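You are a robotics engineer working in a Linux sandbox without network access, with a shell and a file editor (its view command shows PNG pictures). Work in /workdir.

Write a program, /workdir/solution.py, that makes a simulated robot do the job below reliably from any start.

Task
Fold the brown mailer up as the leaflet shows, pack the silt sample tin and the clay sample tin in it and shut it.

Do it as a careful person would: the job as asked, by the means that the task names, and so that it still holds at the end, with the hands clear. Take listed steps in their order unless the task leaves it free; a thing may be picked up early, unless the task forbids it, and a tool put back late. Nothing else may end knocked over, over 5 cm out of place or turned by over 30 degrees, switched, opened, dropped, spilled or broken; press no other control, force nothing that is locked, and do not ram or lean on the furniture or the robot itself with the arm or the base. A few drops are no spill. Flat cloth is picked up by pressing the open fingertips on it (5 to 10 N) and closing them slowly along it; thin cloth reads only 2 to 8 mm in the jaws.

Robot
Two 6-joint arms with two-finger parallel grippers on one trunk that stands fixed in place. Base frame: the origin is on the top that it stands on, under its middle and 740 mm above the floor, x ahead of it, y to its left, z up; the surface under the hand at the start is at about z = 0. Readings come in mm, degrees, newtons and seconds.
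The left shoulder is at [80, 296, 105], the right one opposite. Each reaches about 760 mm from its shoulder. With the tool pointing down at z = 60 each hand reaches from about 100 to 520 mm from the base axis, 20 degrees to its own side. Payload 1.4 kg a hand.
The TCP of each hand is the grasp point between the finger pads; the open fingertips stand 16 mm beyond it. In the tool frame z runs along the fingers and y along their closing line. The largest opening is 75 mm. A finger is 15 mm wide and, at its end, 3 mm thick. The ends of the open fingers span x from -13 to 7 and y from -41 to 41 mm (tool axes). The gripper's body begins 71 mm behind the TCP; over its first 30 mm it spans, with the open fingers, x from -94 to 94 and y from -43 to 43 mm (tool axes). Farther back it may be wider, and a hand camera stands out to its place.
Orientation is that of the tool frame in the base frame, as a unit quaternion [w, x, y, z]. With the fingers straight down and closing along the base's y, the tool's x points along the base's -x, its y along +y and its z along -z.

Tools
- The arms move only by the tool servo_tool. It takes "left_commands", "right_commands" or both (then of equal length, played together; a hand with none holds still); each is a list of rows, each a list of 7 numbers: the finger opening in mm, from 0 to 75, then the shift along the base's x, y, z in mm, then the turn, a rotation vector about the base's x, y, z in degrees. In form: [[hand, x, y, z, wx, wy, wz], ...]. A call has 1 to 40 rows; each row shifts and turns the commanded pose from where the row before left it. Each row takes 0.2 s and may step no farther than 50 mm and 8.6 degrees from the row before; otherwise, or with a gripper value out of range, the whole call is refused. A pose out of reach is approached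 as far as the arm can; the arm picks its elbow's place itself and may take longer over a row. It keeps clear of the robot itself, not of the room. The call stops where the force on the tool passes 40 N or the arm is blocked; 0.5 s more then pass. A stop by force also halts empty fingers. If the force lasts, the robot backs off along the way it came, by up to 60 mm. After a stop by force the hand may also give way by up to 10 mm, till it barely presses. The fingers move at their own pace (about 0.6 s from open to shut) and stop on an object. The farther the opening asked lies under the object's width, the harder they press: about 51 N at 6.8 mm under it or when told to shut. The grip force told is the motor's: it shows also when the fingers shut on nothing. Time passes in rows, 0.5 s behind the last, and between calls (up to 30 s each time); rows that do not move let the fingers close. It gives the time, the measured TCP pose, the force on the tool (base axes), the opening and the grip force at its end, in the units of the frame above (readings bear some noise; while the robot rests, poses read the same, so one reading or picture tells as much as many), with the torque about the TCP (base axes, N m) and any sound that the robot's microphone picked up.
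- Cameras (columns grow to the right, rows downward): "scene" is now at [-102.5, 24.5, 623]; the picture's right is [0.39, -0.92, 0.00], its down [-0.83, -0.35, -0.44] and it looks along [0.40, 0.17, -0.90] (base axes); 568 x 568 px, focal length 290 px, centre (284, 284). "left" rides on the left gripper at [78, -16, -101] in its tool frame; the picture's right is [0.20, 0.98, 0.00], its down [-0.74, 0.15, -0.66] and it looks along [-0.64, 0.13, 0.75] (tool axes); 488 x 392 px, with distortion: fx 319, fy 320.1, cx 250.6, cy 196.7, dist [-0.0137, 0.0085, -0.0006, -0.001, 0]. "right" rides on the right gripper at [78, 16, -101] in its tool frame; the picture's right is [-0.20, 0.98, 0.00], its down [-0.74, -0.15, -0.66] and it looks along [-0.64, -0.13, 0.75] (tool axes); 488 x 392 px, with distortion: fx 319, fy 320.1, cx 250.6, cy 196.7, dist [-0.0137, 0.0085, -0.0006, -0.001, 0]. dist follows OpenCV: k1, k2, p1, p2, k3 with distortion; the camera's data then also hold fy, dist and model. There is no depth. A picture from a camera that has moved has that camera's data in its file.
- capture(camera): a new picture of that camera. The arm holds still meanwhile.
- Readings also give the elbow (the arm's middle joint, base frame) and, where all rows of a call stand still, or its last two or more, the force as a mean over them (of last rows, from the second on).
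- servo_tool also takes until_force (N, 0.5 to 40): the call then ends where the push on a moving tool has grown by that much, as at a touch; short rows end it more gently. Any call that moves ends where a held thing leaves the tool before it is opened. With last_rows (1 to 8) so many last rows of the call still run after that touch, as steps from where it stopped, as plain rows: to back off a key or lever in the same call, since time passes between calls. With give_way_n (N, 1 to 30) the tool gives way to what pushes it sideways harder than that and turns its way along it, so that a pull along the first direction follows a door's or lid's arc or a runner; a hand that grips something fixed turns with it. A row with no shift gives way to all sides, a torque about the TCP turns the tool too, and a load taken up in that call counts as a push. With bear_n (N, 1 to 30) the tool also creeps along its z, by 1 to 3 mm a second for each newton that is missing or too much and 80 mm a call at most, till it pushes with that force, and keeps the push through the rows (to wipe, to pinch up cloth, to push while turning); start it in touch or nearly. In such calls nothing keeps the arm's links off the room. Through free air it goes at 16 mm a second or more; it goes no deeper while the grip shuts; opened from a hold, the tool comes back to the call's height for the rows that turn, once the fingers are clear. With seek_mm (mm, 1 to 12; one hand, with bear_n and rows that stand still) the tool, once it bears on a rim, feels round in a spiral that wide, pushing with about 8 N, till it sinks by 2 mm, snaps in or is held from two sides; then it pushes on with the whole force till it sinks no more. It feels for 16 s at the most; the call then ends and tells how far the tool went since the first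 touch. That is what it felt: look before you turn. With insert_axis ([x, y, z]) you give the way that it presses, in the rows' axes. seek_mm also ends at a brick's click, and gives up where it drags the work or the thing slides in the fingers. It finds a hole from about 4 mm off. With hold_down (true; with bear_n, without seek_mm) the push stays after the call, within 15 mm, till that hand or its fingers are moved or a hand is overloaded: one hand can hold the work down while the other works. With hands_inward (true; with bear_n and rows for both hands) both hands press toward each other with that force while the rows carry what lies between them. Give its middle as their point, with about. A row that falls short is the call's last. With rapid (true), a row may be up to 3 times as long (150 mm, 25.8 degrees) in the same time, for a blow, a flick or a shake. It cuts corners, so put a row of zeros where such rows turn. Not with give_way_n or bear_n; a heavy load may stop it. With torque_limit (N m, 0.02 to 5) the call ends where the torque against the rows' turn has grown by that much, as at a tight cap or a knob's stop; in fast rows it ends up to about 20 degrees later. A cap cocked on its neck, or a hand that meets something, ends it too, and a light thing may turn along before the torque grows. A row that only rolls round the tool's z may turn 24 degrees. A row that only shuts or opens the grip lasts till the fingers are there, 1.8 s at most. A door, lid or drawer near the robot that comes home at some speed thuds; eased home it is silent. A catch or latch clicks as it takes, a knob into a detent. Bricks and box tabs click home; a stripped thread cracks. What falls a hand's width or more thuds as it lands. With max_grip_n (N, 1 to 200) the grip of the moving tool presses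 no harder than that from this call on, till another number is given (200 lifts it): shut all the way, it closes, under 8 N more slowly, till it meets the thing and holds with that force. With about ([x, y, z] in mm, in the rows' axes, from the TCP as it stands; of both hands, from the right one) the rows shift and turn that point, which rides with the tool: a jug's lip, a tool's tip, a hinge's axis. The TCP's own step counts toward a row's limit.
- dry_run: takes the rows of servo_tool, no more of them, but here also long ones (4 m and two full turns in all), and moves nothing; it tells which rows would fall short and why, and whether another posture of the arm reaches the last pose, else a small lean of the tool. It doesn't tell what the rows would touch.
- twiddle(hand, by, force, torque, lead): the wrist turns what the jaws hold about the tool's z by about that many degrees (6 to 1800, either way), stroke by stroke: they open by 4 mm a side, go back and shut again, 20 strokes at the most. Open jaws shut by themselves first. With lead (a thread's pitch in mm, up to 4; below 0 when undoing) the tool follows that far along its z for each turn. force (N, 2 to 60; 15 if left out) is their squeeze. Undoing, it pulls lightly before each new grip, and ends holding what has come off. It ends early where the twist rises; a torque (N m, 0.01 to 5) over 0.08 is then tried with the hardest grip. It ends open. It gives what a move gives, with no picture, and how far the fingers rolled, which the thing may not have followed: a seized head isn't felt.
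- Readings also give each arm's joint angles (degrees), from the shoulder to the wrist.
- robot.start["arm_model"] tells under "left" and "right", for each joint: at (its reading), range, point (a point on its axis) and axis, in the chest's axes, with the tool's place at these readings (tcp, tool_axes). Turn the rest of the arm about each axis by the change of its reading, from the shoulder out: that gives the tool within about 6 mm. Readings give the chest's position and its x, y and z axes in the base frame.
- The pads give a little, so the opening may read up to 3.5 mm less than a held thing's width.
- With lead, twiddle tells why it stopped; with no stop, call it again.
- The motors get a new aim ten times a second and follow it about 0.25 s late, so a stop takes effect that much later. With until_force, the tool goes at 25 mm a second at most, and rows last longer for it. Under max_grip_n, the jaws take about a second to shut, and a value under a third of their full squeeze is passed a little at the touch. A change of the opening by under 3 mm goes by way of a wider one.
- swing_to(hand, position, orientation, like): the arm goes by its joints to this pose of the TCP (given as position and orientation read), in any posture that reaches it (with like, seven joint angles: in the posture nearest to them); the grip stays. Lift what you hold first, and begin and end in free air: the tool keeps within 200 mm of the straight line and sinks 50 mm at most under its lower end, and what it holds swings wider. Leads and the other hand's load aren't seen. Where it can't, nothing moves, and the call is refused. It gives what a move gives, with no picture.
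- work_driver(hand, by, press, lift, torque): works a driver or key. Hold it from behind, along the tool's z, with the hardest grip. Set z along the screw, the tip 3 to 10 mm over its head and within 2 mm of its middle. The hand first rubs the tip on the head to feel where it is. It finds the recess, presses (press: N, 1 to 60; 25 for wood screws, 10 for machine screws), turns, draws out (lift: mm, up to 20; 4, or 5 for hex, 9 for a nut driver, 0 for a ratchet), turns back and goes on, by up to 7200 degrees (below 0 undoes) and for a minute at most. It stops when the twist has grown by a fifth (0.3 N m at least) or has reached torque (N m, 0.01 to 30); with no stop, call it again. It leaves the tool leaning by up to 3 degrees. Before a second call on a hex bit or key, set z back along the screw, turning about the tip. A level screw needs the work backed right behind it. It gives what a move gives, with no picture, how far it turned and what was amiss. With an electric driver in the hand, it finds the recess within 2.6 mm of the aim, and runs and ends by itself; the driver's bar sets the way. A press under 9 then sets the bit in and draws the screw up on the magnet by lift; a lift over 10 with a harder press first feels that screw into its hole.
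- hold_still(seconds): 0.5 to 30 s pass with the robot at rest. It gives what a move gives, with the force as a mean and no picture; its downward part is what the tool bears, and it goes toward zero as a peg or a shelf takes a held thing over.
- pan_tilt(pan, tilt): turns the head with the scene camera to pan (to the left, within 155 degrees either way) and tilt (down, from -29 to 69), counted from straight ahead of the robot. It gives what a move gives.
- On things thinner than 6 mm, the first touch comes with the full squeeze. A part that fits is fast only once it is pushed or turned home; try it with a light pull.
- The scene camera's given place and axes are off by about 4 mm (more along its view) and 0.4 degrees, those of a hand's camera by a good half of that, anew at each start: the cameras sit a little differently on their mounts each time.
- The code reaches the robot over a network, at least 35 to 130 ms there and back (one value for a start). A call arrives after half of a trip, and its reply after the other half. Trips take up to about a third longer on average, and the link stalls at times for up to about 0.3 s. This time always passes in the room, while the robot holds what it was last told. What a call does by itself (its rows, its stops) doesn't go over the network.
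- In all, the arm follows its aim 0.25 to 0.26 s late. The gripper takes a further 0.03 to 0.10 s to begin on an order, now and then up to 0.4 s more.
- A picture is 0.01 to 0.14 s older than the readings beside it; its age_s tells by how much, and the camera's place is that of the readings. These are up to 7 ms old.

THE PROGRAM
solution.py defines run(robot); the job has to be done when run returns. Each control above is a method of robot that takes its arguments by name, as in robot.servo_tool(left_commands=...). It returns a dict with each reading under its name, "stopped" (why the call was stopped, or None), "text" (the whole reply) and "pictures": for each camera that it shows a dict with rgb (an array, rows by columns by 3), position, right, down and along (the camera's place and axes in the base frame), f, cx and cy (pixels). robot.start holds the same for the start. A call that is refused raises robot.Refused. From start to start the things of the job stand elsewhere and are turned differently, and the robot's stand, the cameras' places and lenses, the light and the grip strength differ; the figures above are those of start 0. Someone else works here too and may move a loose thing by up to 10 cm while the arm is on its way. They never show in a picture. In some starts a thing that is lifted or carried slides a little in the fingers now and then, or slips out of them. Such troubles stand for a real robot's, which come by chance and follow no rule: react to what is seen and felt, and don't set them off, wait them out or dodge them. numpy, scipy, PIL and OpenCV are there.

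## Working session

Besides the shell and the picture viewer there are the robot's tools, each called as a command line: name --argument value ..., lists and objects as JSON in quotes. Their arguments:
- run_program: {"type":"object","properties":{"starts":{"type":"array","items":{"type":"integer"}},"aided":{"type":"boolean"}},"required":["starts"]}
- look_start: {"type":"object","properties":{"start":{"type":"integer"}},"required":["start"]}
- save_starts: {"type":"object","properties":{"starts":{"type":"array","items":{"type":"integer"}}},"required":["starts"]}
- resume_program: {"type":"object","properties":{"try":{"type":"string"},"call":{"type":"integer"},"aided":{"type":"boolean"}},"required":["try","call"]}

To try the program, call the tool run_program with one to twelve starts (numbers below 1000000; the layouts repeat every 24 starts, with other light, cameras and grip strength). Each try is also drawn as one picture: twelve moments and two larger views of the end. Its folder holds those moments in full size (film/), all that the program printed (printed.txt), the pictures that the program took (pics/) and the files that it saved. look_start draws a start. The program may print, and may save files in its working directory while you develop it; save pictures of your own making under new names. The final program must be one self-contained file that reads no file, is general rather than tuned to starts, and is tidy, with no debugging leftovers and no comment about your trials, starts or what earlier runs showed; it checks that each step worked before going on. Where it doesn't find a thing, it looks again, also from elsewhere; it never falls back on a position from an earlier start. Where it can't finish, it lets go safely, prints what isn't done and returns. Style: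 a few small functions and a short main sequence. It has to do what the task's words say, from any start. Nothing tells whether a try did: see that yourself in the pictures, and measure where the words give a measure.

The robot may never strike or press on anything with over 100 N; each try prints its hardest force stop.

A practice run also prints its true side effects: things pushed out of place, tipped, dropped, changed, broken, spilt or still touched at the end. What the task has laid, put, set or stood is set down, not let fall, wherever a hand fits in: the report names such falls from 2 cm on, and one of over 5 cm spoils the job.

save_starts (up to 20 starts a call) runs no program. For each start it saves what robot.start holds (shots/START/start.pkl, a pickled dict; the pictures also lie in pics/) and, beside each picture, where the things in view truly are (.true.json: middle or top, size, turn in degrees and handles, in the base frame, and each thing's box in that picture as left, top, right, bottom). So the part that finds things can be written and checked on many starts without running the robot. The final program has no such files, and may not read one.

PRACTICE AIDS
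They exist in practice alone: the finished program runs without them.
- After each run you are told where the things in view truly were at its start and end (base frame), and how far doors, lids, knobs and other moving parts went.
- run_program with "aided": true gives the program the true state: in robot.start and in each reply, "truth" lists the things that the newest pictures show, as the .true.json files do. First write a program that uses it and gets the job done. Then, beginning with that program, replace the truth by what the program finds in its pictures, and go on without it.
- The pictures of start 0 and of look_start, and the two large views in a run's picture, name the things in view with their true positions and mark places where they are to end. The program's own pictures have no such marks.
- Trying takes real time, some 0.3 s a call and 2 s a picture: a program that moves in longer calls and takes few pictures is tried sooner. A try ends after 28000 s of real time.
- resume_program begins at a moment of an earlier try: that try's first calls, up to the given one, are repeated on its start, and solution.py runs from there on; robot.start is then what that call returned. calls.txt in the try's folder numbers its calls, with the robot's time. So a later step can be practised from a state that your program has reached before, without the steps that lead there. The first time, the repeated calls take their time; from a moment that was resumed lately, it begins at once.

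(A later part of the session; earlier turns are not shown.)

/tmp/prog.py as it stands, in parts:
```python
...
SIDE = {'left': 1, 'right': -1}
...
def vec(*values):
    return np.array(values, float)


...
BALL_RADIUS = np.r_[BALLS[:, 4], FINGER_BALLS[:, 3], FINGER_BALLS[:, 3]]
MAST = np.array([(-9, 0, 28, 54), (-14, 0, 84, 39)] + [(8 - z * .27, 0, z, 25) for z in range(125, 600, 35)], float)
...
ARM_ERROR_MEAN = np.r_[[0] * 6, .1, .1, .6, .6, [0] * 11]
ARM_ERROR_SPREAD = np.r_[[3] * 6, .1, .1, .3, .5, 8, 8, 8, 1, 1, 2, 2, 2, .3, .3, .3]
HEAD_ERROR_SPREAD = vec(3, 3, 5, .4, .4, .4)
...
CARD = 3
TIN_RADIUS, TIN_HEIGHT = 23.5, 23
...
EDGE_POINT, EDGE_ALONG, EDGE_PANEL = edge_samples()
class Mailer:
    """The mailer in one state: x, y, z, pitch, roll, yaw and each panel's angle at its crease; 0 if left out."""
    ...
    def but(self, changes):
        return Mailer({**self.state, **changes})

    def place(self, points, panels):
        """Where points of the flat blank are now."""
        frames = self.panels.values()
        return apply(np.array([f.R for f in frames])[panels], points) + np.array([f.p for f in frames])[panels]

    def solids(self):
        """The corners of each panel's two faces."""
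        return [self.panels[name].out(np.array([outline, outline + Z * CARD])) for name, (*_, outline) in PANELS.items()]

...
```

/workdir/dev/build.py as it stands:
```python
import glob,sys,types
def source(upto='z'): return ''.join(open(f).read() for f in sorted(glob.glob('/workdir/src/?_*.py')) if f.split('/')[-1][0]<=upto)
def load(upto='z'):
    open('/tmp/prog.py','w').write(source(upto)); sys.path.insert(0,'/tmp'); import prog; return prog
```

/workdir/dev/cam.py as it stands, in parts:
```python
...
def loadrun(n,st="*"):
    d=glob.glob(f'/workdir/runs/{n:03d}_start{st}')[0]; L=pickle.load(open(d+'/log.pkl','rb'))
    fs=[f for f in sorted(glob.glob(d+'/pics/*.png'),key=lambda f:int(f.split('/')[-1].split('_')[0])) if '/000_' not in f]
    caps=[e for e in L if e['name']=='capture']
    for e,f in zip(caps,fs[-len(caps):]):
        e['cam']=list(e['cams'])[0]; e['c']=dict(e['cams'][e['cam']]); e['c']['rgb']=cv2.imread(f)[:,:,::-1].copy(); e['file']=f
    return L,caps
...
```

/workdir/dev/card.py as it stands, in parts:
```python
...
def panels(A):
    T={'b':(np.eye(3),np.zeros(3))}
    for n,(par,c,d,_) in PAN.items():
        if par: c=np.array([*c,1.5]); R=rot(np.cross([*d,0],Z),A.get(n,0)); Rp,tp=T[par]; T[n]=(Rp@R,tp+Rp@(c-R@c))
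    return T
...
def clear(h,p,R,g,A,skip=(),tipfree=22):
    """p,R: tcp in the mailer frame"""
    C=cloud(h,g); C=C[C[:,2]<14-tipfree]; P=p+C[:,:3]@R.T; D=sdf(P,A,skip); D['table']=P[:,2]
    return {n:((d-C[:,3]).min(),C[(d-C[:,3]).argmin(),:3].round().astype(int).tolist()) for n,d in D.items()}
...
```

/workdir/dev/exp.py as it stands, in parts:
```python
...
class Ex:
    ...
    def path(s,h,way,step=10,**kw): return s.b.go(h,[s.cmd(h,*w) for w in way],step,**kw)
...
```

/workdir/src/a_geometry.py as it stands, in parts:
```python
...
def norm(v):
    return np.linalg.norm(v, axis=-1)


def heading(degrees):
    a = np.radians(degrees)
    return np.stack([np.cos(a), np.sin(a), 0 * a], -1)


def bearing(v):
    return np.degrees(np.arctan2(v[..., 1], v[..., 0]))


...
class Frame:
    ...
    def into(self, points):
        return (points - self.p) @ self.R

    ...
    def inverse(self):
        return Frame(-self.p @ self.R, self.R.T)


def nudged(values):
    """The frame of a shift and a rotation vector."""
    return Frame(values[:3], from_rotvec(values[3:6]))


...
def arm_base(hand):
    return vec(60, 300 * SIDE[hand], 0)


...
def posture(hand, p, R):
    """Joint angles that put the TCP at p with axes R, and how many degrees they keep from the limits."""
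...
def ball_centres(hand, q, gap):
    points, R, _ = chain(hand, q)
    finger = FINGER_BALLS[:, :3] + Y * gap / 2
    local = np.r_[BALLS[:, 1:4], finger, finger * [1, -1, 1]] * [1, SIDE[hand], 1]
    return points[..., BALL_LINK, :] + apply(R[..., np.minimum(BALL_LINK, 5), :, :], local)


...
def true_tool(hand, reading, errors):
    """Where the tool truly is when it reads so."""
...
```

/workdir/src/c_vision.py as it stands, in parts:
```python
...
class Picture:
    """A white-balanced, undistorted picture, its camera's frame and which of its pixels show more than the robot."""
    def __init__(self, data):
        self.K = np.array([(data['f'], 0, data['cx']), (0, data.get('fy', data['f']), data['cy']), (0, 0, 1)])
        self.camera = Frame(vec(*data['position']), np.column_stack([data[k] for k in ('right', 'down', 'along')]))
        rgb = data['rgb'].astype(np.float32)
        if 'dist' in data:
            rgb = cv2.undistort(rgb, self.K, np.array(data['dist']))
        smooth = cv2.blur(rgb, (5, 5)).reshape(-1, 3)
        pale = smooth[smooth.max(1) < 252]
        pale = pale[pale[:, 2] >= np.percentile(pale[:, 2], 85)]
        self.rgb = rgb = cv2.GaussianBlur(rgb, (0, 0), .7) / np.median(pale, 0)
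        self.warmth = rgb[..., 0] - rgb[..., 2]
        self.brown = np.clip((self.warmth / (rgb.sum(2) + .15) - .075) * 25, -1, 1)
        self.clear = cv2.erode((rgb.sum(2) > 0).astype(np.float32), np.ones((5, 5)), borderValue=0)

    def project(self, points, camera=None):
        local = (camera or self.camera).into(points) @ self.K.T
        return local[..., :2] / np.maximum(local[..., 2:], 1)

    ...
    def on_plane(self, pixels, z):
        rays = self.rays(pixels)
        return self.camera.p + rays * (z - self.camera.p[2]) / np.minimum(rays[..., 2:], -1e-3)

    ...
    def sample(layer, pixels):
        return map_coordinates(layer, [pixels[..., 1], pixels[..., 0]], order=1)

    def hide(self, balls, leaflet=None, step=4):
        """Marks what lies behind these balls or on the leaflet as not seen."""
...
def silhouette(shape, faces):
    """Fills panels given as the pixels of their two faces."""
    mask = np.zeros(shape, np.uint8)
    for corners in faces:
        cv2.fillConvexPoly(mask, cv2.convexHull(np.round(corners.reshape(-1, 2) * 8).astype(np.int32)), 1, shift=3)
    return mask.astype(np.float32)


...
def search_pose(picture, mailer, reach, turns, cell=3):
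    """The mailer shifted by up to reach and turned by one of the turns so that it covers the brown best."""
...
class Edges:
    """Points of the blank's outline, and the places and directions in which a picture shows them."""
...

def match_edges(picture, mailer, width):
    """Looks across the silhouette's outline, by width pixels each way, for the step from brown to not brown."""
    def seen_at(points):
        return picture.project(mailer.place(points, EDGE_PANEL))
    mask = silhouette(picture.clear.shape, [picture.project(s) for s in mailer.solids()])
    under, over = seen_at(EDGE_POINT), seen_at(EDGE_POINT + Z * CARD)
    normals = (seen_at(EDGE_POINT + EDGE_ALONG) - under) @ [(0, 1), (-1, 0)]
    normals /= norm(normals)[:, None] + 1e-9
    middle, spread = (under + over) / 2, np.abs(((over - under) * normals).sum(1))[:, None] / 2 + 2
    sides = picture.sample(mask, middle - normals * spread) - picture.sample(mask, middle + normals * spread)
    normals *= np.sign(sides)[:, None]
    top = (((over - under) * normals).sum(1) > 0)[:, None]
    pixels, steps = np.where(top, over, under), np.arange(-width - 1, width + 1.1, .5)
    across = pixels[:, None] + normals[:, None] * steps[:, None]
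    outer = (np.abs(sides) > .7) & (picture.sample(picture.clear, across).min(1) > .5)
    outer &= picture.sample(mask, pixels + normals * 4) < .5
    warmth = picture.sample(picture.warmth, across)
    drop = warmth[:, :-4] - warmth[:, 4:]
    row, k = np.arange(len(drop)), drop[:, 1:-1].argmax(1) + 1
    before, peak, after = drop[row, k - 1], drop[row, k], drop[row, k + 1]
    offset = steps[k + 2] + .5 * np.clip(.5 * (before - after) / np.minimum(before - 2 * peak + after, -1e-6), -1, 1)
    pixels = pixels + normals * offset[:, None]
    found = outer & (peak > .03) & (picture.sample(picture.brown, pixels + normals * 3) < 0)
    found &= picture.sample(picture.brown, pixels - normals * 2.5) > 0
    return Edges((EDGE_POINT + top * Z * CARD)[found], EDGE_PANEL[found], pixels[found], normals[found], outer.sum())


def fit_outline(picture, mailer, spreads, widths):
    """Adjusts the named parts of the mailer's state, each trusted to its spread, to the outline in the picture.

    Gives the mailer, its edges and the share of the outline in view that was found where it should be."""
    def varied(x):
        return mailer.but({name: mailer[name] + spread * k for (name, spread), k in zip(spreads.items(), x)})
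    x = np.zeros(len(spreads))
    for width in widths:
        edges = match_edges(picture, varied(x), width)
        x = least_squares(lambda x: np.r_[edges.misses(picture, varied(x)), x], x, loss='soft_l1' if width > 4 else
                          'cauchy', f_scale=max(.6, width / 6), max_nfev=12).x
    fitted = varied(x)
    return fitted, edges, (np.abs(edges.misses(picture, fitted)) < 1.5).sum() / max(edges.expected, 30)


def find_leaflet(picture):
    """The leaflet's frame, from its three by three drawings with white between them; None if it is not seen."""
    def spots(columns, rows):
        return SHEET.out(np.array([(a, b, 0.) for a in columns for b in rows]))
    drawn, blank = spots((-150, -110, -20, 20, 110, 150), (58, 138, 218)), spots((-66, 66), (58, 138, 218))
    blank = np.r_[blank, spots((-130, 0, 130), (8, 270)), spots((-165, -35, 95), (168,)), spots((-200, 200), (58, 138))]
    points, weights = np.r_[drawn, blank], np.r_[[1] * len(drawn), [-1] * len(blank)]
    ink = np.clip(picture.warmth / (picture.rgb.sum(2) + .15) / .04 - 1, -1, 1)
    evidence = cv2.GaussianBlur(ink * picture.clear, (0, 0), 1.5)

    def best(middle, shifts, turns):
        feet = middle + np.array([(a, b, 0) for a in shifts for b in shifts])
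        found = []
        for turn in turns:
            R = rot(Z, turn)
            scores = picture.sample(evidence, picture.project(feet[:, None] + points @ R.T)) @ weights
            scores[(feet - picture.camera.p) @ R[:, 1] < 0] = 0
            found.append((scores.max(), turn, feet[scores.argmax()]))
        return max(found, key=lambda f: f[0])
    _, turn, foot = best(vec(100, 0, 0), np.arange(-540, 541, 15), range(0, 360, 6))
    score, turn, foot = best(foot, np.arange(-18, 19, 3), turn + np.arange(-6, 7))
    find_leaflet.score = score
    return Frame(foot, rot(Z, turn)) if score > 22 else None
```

View /tmp/m.png

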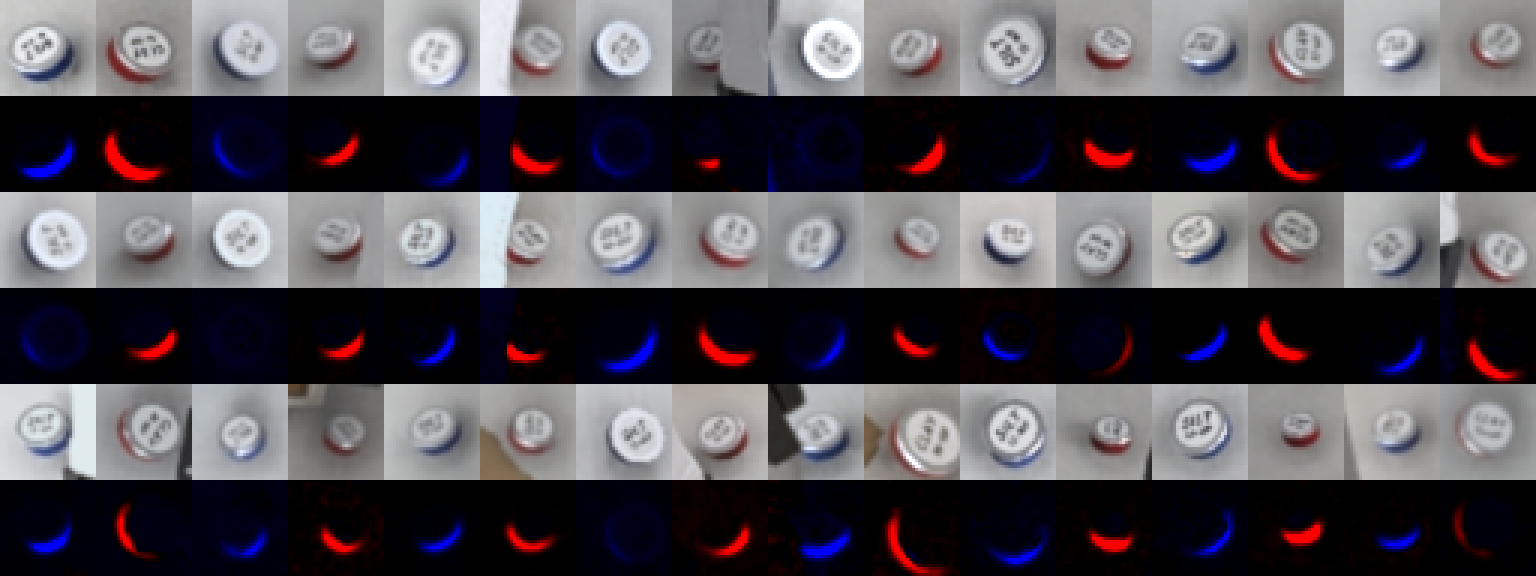

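View /tmp/a.png

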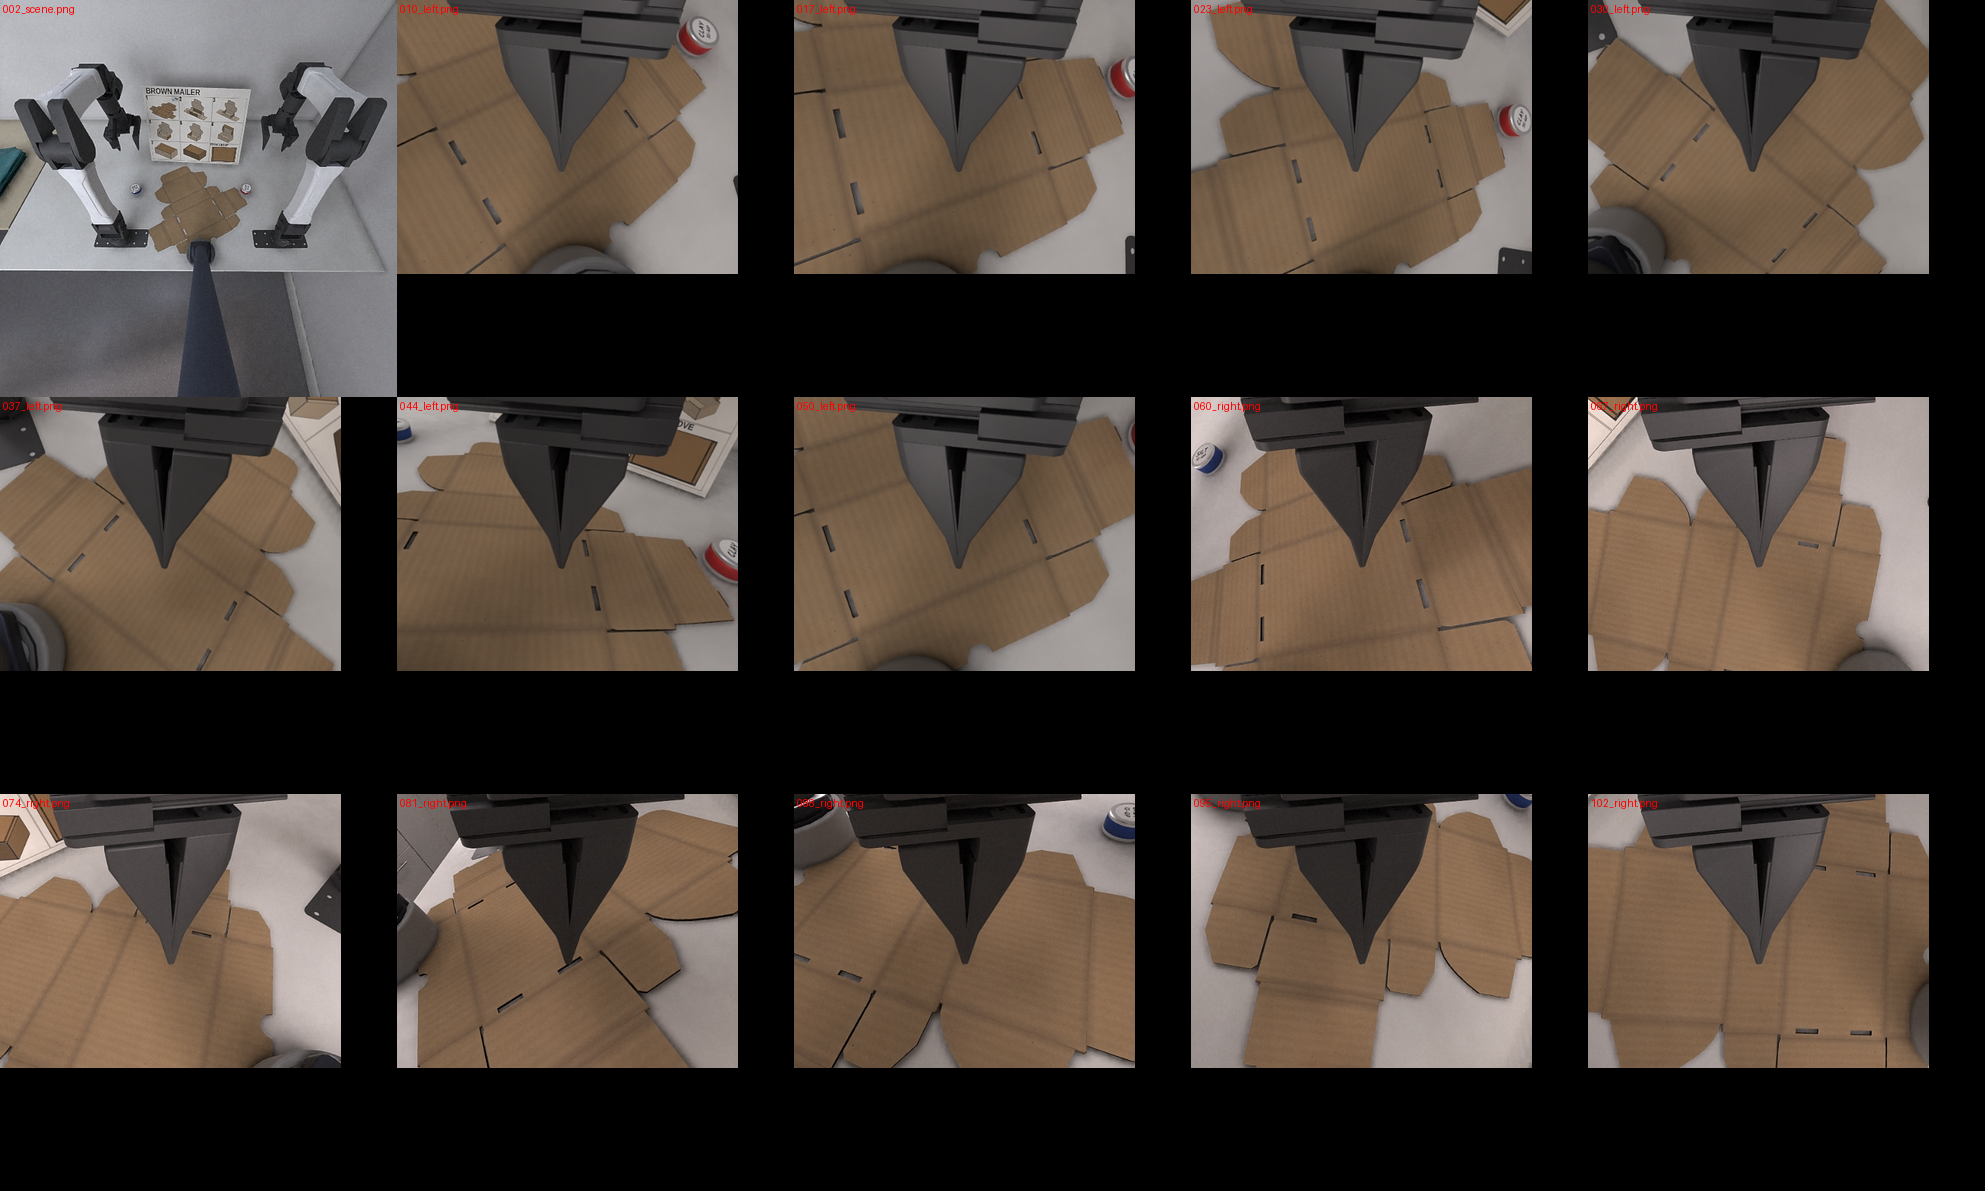

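```bash
cd /workdir/src; python3 - <<'E'
s=open('c_vision.py').read()
a=s.index('def match_edges'); b=s.index('def fit_outline')
s=s[:a]+'''def match_edges(picture, mailer, width):
    """Looks across the silhouette's outline, by width pixels each way, for the step from brown to not brown."""
    facing = np.array([frame.into(picture.camera.p)[2] > 0 for frame in mailer.panels.values()])
    points = EDGE_POINT + np.outer(facing[EDGE_PANEL], Z * CARD)
    pixels, ahead = (picture.project(mailer.place(p, EDGE_PANEL)) for p in (points, points + EDGE_ALONG))
    normals = (ahead - pixels) @ [(0, 1), (-1, 0)] / (norm(ahead - pixels)[:, None] + 1e-9)
    mask = silhouette(picture.clear.shape, [picture.project(s) for s in mailer.solids()])
    beside = normals * (2 + CARD * picture.K[0, 0] / norm(mailer.frame.p - picture.camera.p))
    sides = picture.sample(mask, pixels - beside) - picture.sample(mask, pixels + beside)
    normals *= np.sign(sides)[:, None]
    steps = np.arange(-width - 1, width + 1.1, .5)
    across = pixels[:, None] + normals[:, None] * steps[:, None]
    outer = (np.abs(sides) > .7) & (picture.sample(picture.clear, across).min(1) > .5)
    outer &= picture.sample(mask, pixels - normals) > .5
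    warmth = picture.sample(picture.warmth, across)
    drop = warmth[:, :-4] - warmth[:, 4:]
    row, k = np.arange(len(drop)), drop[:, 1:-1].argmax(1) + 1
    before, peak, after = drop[row, k - 1], drop[row, k], drop[row, k + 1]
    offset = steps[k + 2] + .5 * np.clip(.5 * (before - after) / np.minimum(before - 2 * peak + after, -1e-6), -1, 1)
    pixels = pixels + normals * offset[:, None]
    found = outer & (peak > .03) & (picture.sample(picture.brown, pixels + beside * np.sign(sides)[:, None]) < 0)
    found &= picture.sample(picture.brown, pixels - normals * 2.5) > 0
    return Edges(points[found], EDGE_PANEL[found], pixels[found], normals[found], outer.sum())


'''+s[b:]
s=s.replace("np.percentile(pale[:, 2], 85)","np.percentile(pale[:, 2], 90)").replace("if score > 22 else","if score > 15 else")
s+='''def find_tin(picture, colour):
    """The foot of the tin with a red or blue band, and whether its whole width is seen; None if it is not seen."""
    r, g, b = np.moveaxis(picture.rgb, 2, 0)
    tint = (np.minimum(r - 2 * g + b, r - b) if colour == 'red' else b - np.maximum(r, g)) / (r + g + b + .3)
    count, patches = cv2.connectedComponents((tint > .055).astype(np.uint8))
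    found = []
    for label in range(1, count):
        rows, columns = np.nonzero(patches == label)
        strong = tint[rows, columns] > .4 * tint[rows, columns].max()
        rows, columns = rows[strong], columns[strong]
        if len(rows) < 8 or tint[rows, columns].max() < .08 or picture.clear[rows, columns].mean() < .3:
            continue
        band = picture.on_plane(np.c_[columns, rows], 9) * [1, 1, 0]
        away = heading(bearing(band.mean(0) - picture.camera.p))
        across = band @ np.cross(Z, away)
        foot = band.mean(0) + away * TIN_RADIUS * .75
        if 20 < np.ptp(across) < 62 and np.ptp(band @ away) < 90 and min(norm(foot - arm_base(h)) for h in SIDE) < 640:
            found.append((tint[rows, columns].max() * np.ptp(across), foot, np.ptp(across) > 36))
    return max(found, key=lambda f: f[0])[1:] if found else None


# ---------------------------------------------------------------- calibration

@dataclass
class Sighting:
    """The flat blank's edges in one picture, with the camera's and tool's frames as they were read."""
    camera: str
    picture: Picture
    camera_read: Frame
    tool_read: Frame
    edges: Edges
    lie: int


def true_camera(camera, camera_read, tool_read, errors):
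    if camera not in SIDE:
        return camera_read @ nudged(errors[camera])
    mount = tool_read.inverse() @ camera_read
    return true_tool(camera, tool_read, errors[camera]) @ mount @ nudged(errors[camera][15:])


def blank_edges(picture, mailer):
    """The flat blank's edges in a picture whose camera may be some centimetres and degrees off; None if unsure."""
    mailer = search_pose(picture, mailer, 48, range(-8, 9, 2))
    free = {'x': 30, 'y': 30, 'z': 20, 'pitch': 6, 'roll': 6, 'yaw': 6}
    fitted, edges, share = fit_outline(picture, mailer, free, (18, 12, 8, 5, 3, 3))
    good = np.abs(edges.misses(picture, fitted)) < 1.5
    if share > .6 and good.sum() > 40:
        return Edges(edges.points[good], edges.panels[good], edges.pixels[good], edges.normals[good], edges.expected)


def calibrate(sightings, lies):
    """The errors of both arms and of the head's camera that explain the sightings of the blank as it lay."""
    def unpack(x):
        errors = {hand: ARM_ERROR_MEAN + ARM_ERROR_SPREAD * part for hand, part in zip(SIDE, x[:42].reshape(2, -1))}
        errors['scene'] = HEAD_ERROR_SPREAD * x[42:48]
        return errors, [lie.but({k: lie[k] + 10 * d for k, d in zip(('x', 'y', 'yaw'), part)})
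                        for lie, part in zip(lies, x[48:].reshape(-1, 3))]

    def misses(x):
        errors, blanks = unpack(x)
        cameras = [true_camera(s.camera, s.camera_read, s.tool_read, errors) for s in sightings]
        return np.concatenate([x] + [s.edges.misses(s.picture, blanks[s.lie], camera) * WEIGHT / len(s.edges.pixels) ** .5
                                     for s, camera in zip(sightings, cameras)])
    result = least_squares(misses, np.zeros(48 + 3 * len(lies)), ftol=1e-3)
    calibrate.fun = result.fun
    return unpack(result.x)


WEIGHT = 4
'''
open('c_vision.py','w').write(s)
E
cd ../dev; cat > off.py <<'E'
import sys,pickle,json,time,glob; sys.path.insert(0,'/workdir/dev')
import build; P=build.load('c'); from prog import *
import cam as C, kin
np.set_printoptions(precision=1,suppress=True,linewidth=200)
def six(j): return np.delete(np.array(j,float),2)
def reading(st,h): return Frame(vec(*st[h+'_position']),kin.q2R(st[h+'_orientation']))
E0={'left':ARM_ERROR_MEAN*1.,'right':ARM_ERROR_MEAN*1.,'scene':np.zeros(6)}
def balls(r,errors=E0):
    B=[]
    for h in SIDE:
        t=true_tool(h,reading(r,h),errors[h]); B.append(np.c_[ball_centres(h,posture(h,t.p,t.R)[0],r[h+'_finger_gap']),BALL_RADIUS*1.1+4])
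    return np.r_[B[0],B[1],MAST]
def picture(e,errors=E0,leaf=None):
    pic=Picture(e['c']); n=pic.camera; t=reading(e['state'],e['cam']) if e['cam']!='scene' else None
    pic.camera=true_camera(e['cam'],n,t,errors); pic.hide(balls(e['state'],errors),leaf); return pic,n,t
def draw(pic,e=None,m=None):
    im=np.clip(pic.rgb*200,0,255).astype(np.uint8); im[pic.clear<.5]//=2
    if m:
        for s in m.solids(): cv2.polylines(im,[np.round(pic.project(s[1])*8).astype(np.int32)],True,(0,200,255),1,cv2.LINE_AA,3)
    if e:
        for p in e.pixels: cv2.circle(im,(int(p[0]+.5),int(p[1]+.5)),1,(0,255,0),-1)
    return im
def sheet(ims,c=4,f='/tmp/m.png',k=1):
    H=max(i.shape[0] for i in ims);W=max(i.shape[1] for i in ims); ims=[np.pad(i,((0,H-i.shape[0]),(0,W-i.shape[1]),(0,0))) for i in ims]
    ims+=[ims[0]*0]*(-len(ims)%c); cv2.imwrite(f,cv2.resize(np.vstack([np.hstack(ims[i:i+c]) for i in range(0,len(ims),c)]),None,fx=k,fy=k,interpolation=cv2.INTER_AREA if k<1 else cv2.INTER_CUBIC)[:,:,::-1])
E
cat > t3.py <<'E'
from off import *
L,caps=C.loadrun(5,sys.argv[1]); S=[]; ims=[]
pic,n,t=picture(caps[0]); leaf=find_leaflet(pic); m=search_pose(pic,Mailer(dict(x=150,y=0)),450,range(0,360,6)); m,e,sh=fit_outline(pic,m,dict(x=20,y=20,yaw=10),(6,4,3,2)); print(m.state,sh)
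t0=time.time()
for e in caps:
    pic,n,t=picture(e,leaf=leaf); ed=blank_edges(pic,m); tins=[find_tin(pic,c) for c in('red','blue')]
    print(e['cam'][0],ed and (len(ed.pixels),int(ed.expected)),*[x and (x[0][:2],bool(x[1])) for x in tins],end=' | ')
    if ed: S.append(Sighting(e['cam'],pic,n,t,ed,0))
    ims.append(draw(pic,ed))
print(time.time()-t0); sheet(ims[1::4][:12],k=.8); pickle.dump((S,m),open(f'/tmp/S{sys.argv[1]}.pkl','wb'))
t0=time.time(); err,bl=calibrate(S,[m]); print(err,bl[0].state,time.time()-t0)
k=51
for s in S: n=len(s.edges.pixels); print('%.1f'%(np.linalg.norm(calibrate.fun[k:k+n])/WEIGHT),end=' '); k+=n
E
python3 t3.py 18; cp /tmp/m.png /tmp/a.png; python3 t3.py 42
```

```text
{'x': np.float64(153.85879630735678), 'y': np.float64(1.2774913565540549), 'yaw': np.float64(-61.15460004440049)} 0.9797687861271677
s (332, 341) (array([ 278.4, -200.3]), False) (array([276.9, 281.9]), False) | l (63, 68) None None | l (88, 112) None None | l (75, 86) None None | l (77, 85) (array([ 264.4, -170.6]), True) None | l (91, 113) None None | l (85, 95) (array([ 257.3, -164.5]), True) None | l (112, 130) None None | l (145, 157) (array([ 255.4, -171. ]), True) (array([270.5, 292. ]), False) | l (151, 169) (array([ 255.7, -163.6]), True) None | l (168, 168) (array([ 249.9, -159. ]), True) None | l (149, 154) None None | l (122, 150) None None | l (114, 133) (array([ 271.1, -162.8]), False) None | l (184, 210) None None | l (125, 146) None None | l (107, 124) None None | l (115, 128) None None | l (115, 132) (array([ 262.9, -165.3]), False) None | l (123, 136) (array([ 263.4, -174. ]), True) None | l (108, 120) (array([ 264.6, -177.6]), True) None | l (60, 77) None None | l (77, 89) None None | r (57, 90) (array([ 282. , -203.8]), False) None | r (111, 114) None (array([251.4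, 244.4]), True) | r (89, 103) None (array([248.4, 240.6]), True) | r (135, 152) None (array([246.9, 238.7]), True) | r (116, 133) None None | r (75, 83) None None | r (68, 78) None None | r (109, 127) None None | r (105, 130) None None | r (66, 83) None None | r (118, 135) None None | r (176, 206) None None | r (121, 139) None None | r (50, 79) None (array([267.6, 251.9]), False) | r (70, 74) None None | r None None (array([327.9, -39.8]), True) | r (137, 156) None (array([270.8, 253.2]), False) | r (87, 95) None None | r (87, 100) None None | r (52, 61) None None | r (104, 122) None (array([255.7, 255.4]), True) | r (122, 147) None None | s (335, 342) (array([ 279.7, -199.1]), True) (array([277.8, 281.2]), False) | 11.565172672271729
{'left': array([-0.1, -0.3,  0.8, -4.5, -1.7,  0.9,  0.1,  0.1,  0.5,  0.5, -6.3, -1. ,  1.4,  0.4, -1.1, -2. ,  1.8,  1.7, -0.1,  0.1,  0.2]), 'right': array([-0.9, -1.7,  0.9, -1. , -2.1,  1.7,  0.2,  0. ,  0.6,  1.1,  3.2,  2.8, -3.3,  0.3, -0.7,  3.3,  1.5,  0.6, -0.2,  0. , -0.2]), 'scene': array([ 0.2,  0.4,  4.6, -0.1, -0. ,  0.1])} {'x': np.float64(153.43471946436102), 'y': np.float64(1.028212583923615), 'yaw': np.float64(-61.29700075692653)} 7.99603271484375
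0.4 1.5 1.0 1.2 1.4 1.9 1.4 1.2 1.2 0.8 0.7 0.7 1.0 1.2 1.1 0.9 0.8 0.9 1.2 1.1 1.5 1.1 1.6 7.7 0.9 1.4 1.0 1.3 1.2 1.1 1.1 1.6 0.8 1.3 1.1 1.3 1.0 1.2 1.8 0.9 1.4 1.7 2.0 1.4 0.4 {'x': np.float64(153.31290344970623), 'y': np.float64(-3.507334961111141), 'yaw': np.float64(-61.36879572083701)} 0.956140350877193
s (335, 344) (array([ 277.8, -206.4]), True) (array([277.8, 276.4]), False) | l (64, 73) None None | l (88, 113) None None | l (74, 86) None None | l (77, 87) (array([ 263.3, -173.6]), True) None | l (91, 112) None None | l (85, 96) (array([ 256.4, -165.9]), True) None | l (109, 127) None None | l (144, 154) (array([ 254., -173.]), True) (array([273.6, 290. ]), False) | l (153, 167) (array([ 254.9, -164.8]), True) None | l (169, 169) (array([ 248.8, -158.3]), True) None | l (155, 159) (array([ 241.7, -158.8]), False) None | l (125, 155) None None | l (118, 136) (array([ 272.5, -163.1]), False) None | l (178, 208) None None | l (124, 153) None None | l (104, 122) None None | l (116, 129) None None | l (113, 127) (array([ 262.9, -165.9]), False) (array([341.5, 348.3]), False) | l (125, 141) (array([ 264. , -174.9]), True) None | l (110, 121) (array([ 263.5, -180.6]), True) None | l (63, 78) None None | l (80, 90) None None | r (111, 114) (array([ 283.5, -204.3]), True) None | r (109, 112) None (array([252.4, 244.5]), True) | r (91, 103) None None | r (133, 149) None (array([247.9, 238.5]), True) | r (115, 131) None None | r (74, 83) None None | r (62, 72) None None | r (110, 126) None None | r (101, 127) None None | r (68, 83) None None | r (119, 135) None None | r (174, 206) None None | r (114, 140) None None | r (48, 78) None (array([267.9, 252.4]), False) | r (74, 79) None None | r None None (array([330.3, -42.1]), True) | r (140, 158) None (array([272.1, 251.1]),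 False) | r (88, 94) None None | r (88, 100) None None | r (50, 58) None None | r (103, 128) None (array([256.8, 255.8]), True) | r (123, 149) None None | s (331, 344) (array([ 277.8, -207.1]), True) (array([278.7, 275.9]), False) | 11.818792819976807
{'left': array([ 0.1, -0.8,  0.4, -4.3, -1.6,  1.1,  0.1,  0.1,  0.4,  0.1, -7.4, -3.1,  0.3,  0.7, -0.8,  0.6,  3. , -0.4, -0. , -0.2, -0.2]), 'right': array([-1. , -1.8,  0.7, -1.2, -2.1,  1.9,  0.2,  0.1,  0.7,  1.5,  0.6, -0.2, -0.6,  0.4, -0.6,  2.4,  0.9,  1.1, -0. ,  0. , -0.1]), 'scene': array([-0.4,  0.1,  6.7, -0.1, -0.1,  0.1])} {'x': np.float64(152.82056710502584), 'y': np.float64(-2.2979550348363587), 'yaw': np.float64(-61.474484213847184)} 7.356495141983032
0.4 1.6 1.4 1.3 1.4 1.8 1.2 1.2 1.5 0.8 0.8 0.7 1.3 1.1 1.2 0.8 0.9 1.0 1.6 1.0 1.6 1.2 1.4 1.1 0.9 1.6 0.9 1.3 1.0 1.3 1.0 1.4 0.7 1.2 1.4 0.9 1.2 1.2 2.3 0.9 1.4 1.6 3.5 1.3 0.4 
```

View /tmp/m.png

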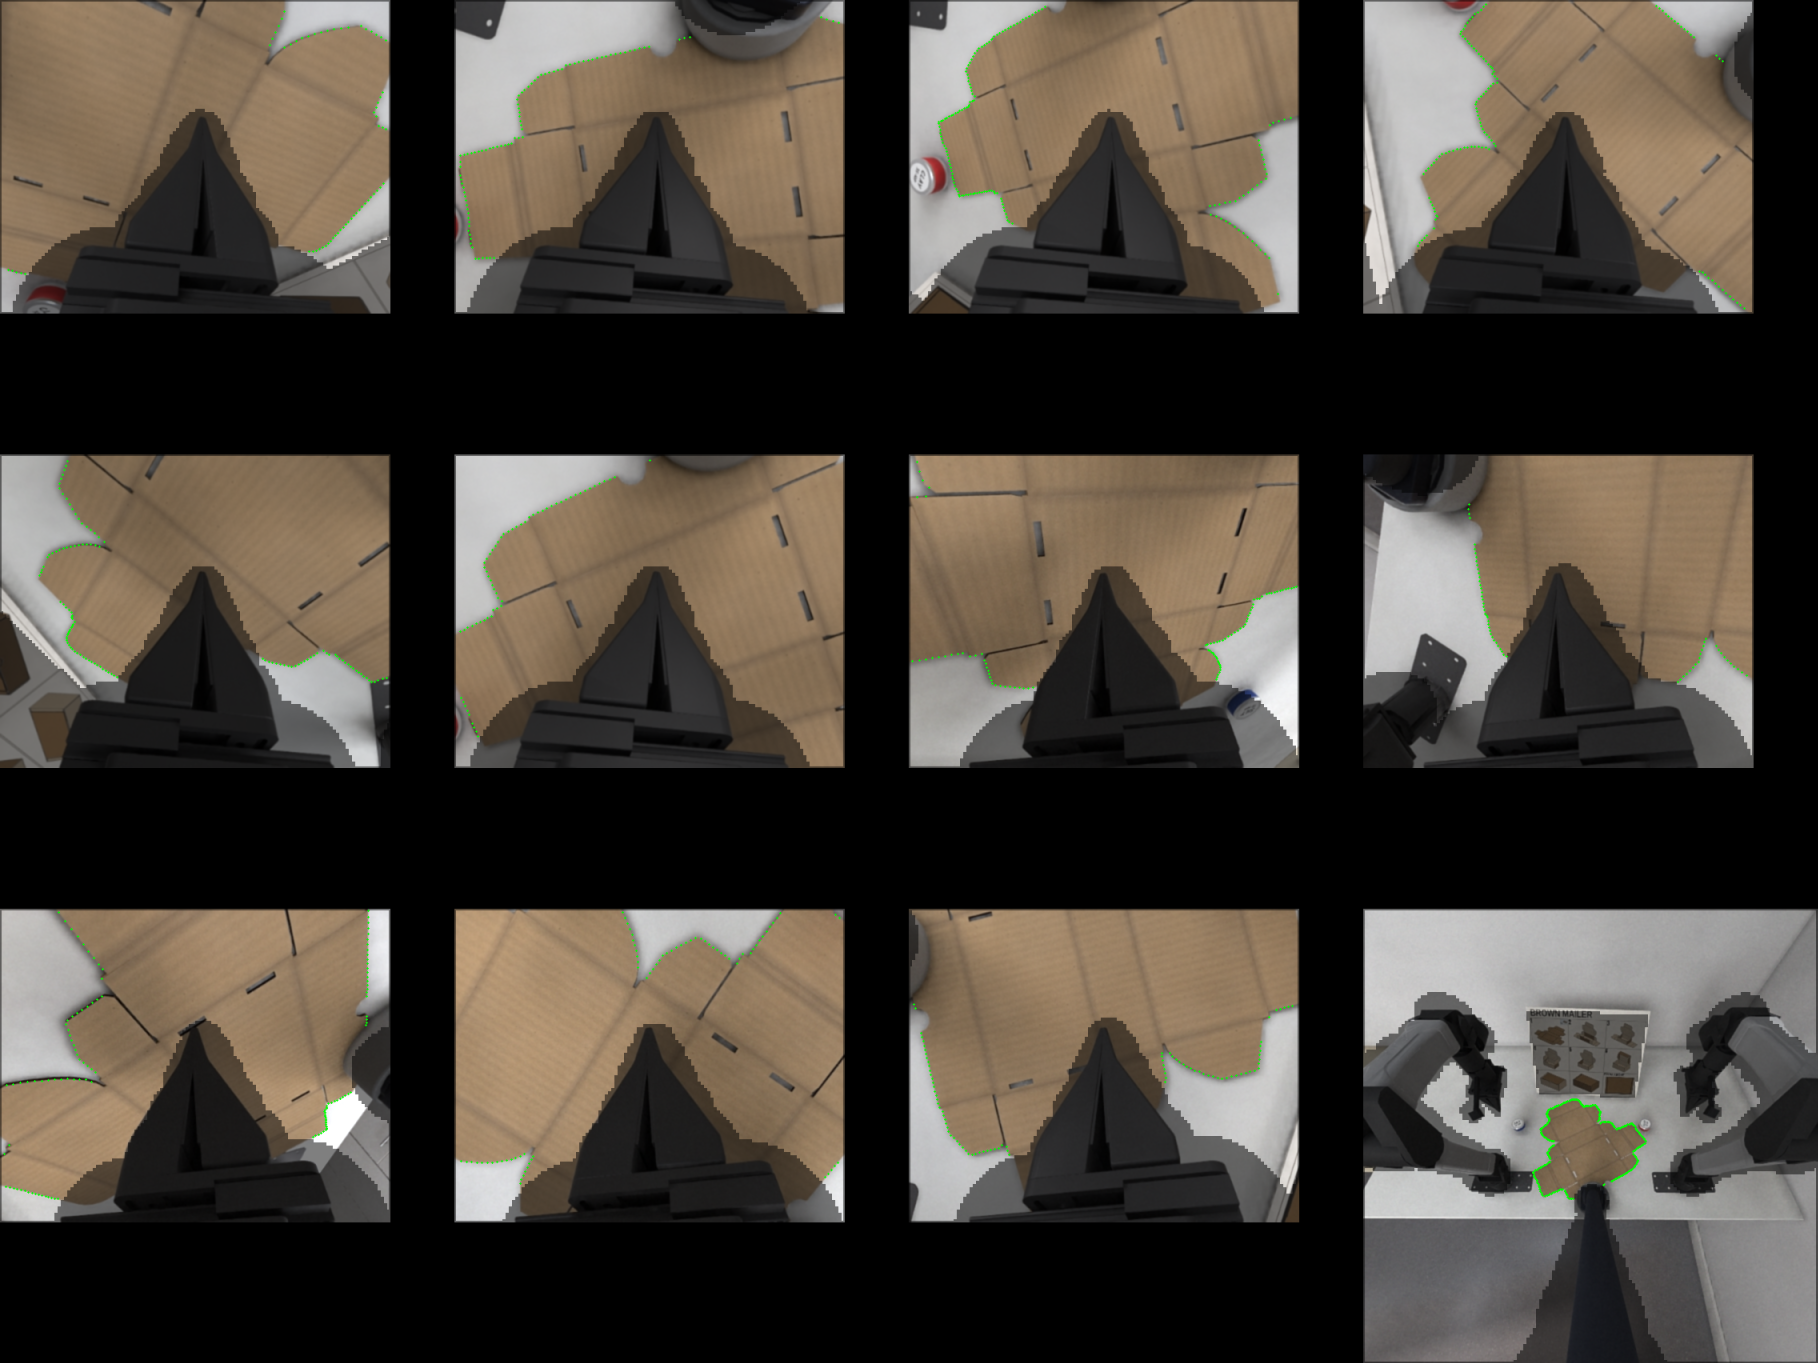

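```bash
cd /workdir/src; python3 - <<'E'
s=open('c_vision.py').read()
a=s.index('    def misses(x):\n        errors, blanks')
s=s[:a]+'''    def view_misses(x):
        errors, blanks = unpack(x)
        return [s.edges.misses(s.picture, blanks[s.lie], true_camera(s.camera, s.camera_read, s.tool_read, errors))
                / np.sqrt(len(s.edges.pixels)) for s in sightings]
    x = np.zeros(48 + 3 * len(lies))
    while True:
        x = least_squares(lambda x: np.concatenate([x / WEIGHT, *view_misses(x)]), x, ftol=1e-3).x
        rms = [norm(misses) for misses in view_misses(x)]
        if max(rms) < 3:
            return unpack(x)
        del sightings[int(np.argmax(rms))]


WEIGHT = 4
'''
open('c_vision.py','w').write(s)
E
cd ../dev; cat > t4.py <<'E'
from off import *
import cal
th=pickle.load(open('th18.pkl','rb'))
poses={h:[] for h in SIDE}
for r in ('068_start18','062_start18','055_start18','044_start18','042_start18','034_start18','073_start18'):
    for e in pickle.load(open(f'/workdir/runs/{r}/log.pkl','rb')):
        for h in SIDE:
            t=reading(e['state'],h)
            if t.p[2]<130 and abs(t.p[1])<220 and not any(norm(t.p-o.p)<30 for o in poses[h][-3:]): poses[h].append(t)
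def tips(err,bl): return {h:np.array([bl.frame.into(true_tool(h,t,err[h]).out(TIP)) for t in poses[h]]) for h in SIDE}
B=Mailer(dict(x=149,y=2,yaw=-61.2)); old={h:np.array([B.frame.into((lambda a:a[0]+a[1]@TIP)(cal.true_tool(h,t.p,t.R,th[h]))) for t in poses[h]]) for h in SIDE}
def cmp(a,b,tag): print(tag,*[f'{h[0]} mean {(a[h]-b[h]).mean(0)} rms {np.sqrt(((a[h]-b[h])**2).mean(0))} max {norm(a[h]-b[h]).max():.1f}' for h in SIDE])
F={}
for st in (18,42):
    S,m=pickle.load(open(f'/tmp/S{st}.pkl','rb')); err,bl=calibrate(S,[m]); F[st]=tips(err,bl[0]); cmp(F[st],old,f'{st} vs old')
cmp(F[18],F[42],'18 vs 42')
rng=np.random.default_rng(0)
for W in (2,4,8):
  P.WEIGHT=W; rng=np.random.default_rng(0)
  for n in (6,10,10):
    sub=[s for s in S if s.camera=='scene'][:1]
    for h in SIDE: L=[s for s in S if s.camera==h]; sub+=[L[i] for i in rng.permutation(len(L))[:n]]
    err,bl=calibrate(sub,[m]); cmp(tips(err,bl[0]),F[42],f'W{W} n{n}')
E
python3 t4.py
```

```text
18 vs old l mean [-0.7  0.   0.8] rms [0.8 0.4 0.8] max 1.7 r mean [-0.4  0.3 -1.8] rms [1.  0.6 1.8] max 3.2
42 vs old l mean [-1.3 -0.8  0.2] rms [1.3 0.9 0.4] max 2.2 r mean [-1.9 -0.9 -2.3] rms [2.4 1.2 2.4] max 6.1
18 vs 42 l mean [0.6 0.8 0.6] rms [0.6 0.8 0.6] max 1.7 r mean [1.5 1.3 0.5] rms [1.6 1.3 0.7] max 3.4
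W2 n6 l mean [-1.8  1.3 -0.7] rms [2.  1.5 1.1] max 5.4 r mean [-0.1 -0.1 -1.9] rms [0.8 1.  2.4] max 4.6
W2 n10 l mean [0.2 0.3 0.8] rms [0.5 0.5 1.1] max 2.0 r mean [ 0.2 -0.7  0.3] rms [0.5 1.  1.1] max 3.1
W2 n10 l mean [-0.1  0.   0.7] rms [0.5 1.  0.8] max 2.3 r mean [ 0.4 -0.7  0.1] rms [0.6 1.  0.8] max 2.6
W4 n6 l mean [-1.8  1.6 -2. ] rms [2.1 1.7 2.3] max 5.8 r mean [-0.4 -0.2 -3.4] rms [1.6 1.1 3.6] max 6.4
W4 n10 l mean [0.6 0.2 0.5] rms [0.7 0.4 0.8] max 1.9 r mean [ 0.4 -0.9  0.6] rms [0.7 1.2 1.2] max 3.0
W4 n10 l mean [-0.4 -0.2  1.4] rms [1.  1.1 1.6] max 4.5 r mean [ 0.8 -1.   0.7] rms [1.1 1.4 1.2] max 3.6
W8 n6 l mean [-1.7  2.4 -3.5] rms [2.2 2.5 3.9] max 7.8 r mean [-0.7 -0.1 -5.1] rms [2.4 1.2 5.3] max 9.0
W8 n10 l mean [1.  0.1 0.2] rms [1.  0.4 0.7] max 2.4 r mean [ 0.7 -1.1  1.2] rms [1.  1.4 1.5] max 3.3
W8 n10 l mean [-0.6 -0.3  2.4] rms [1.5 1.  2.6] max 6.5 r mean [ 1.3 -1.2  2.3] rms [1.6 1.7 2.5] max 4.7
```

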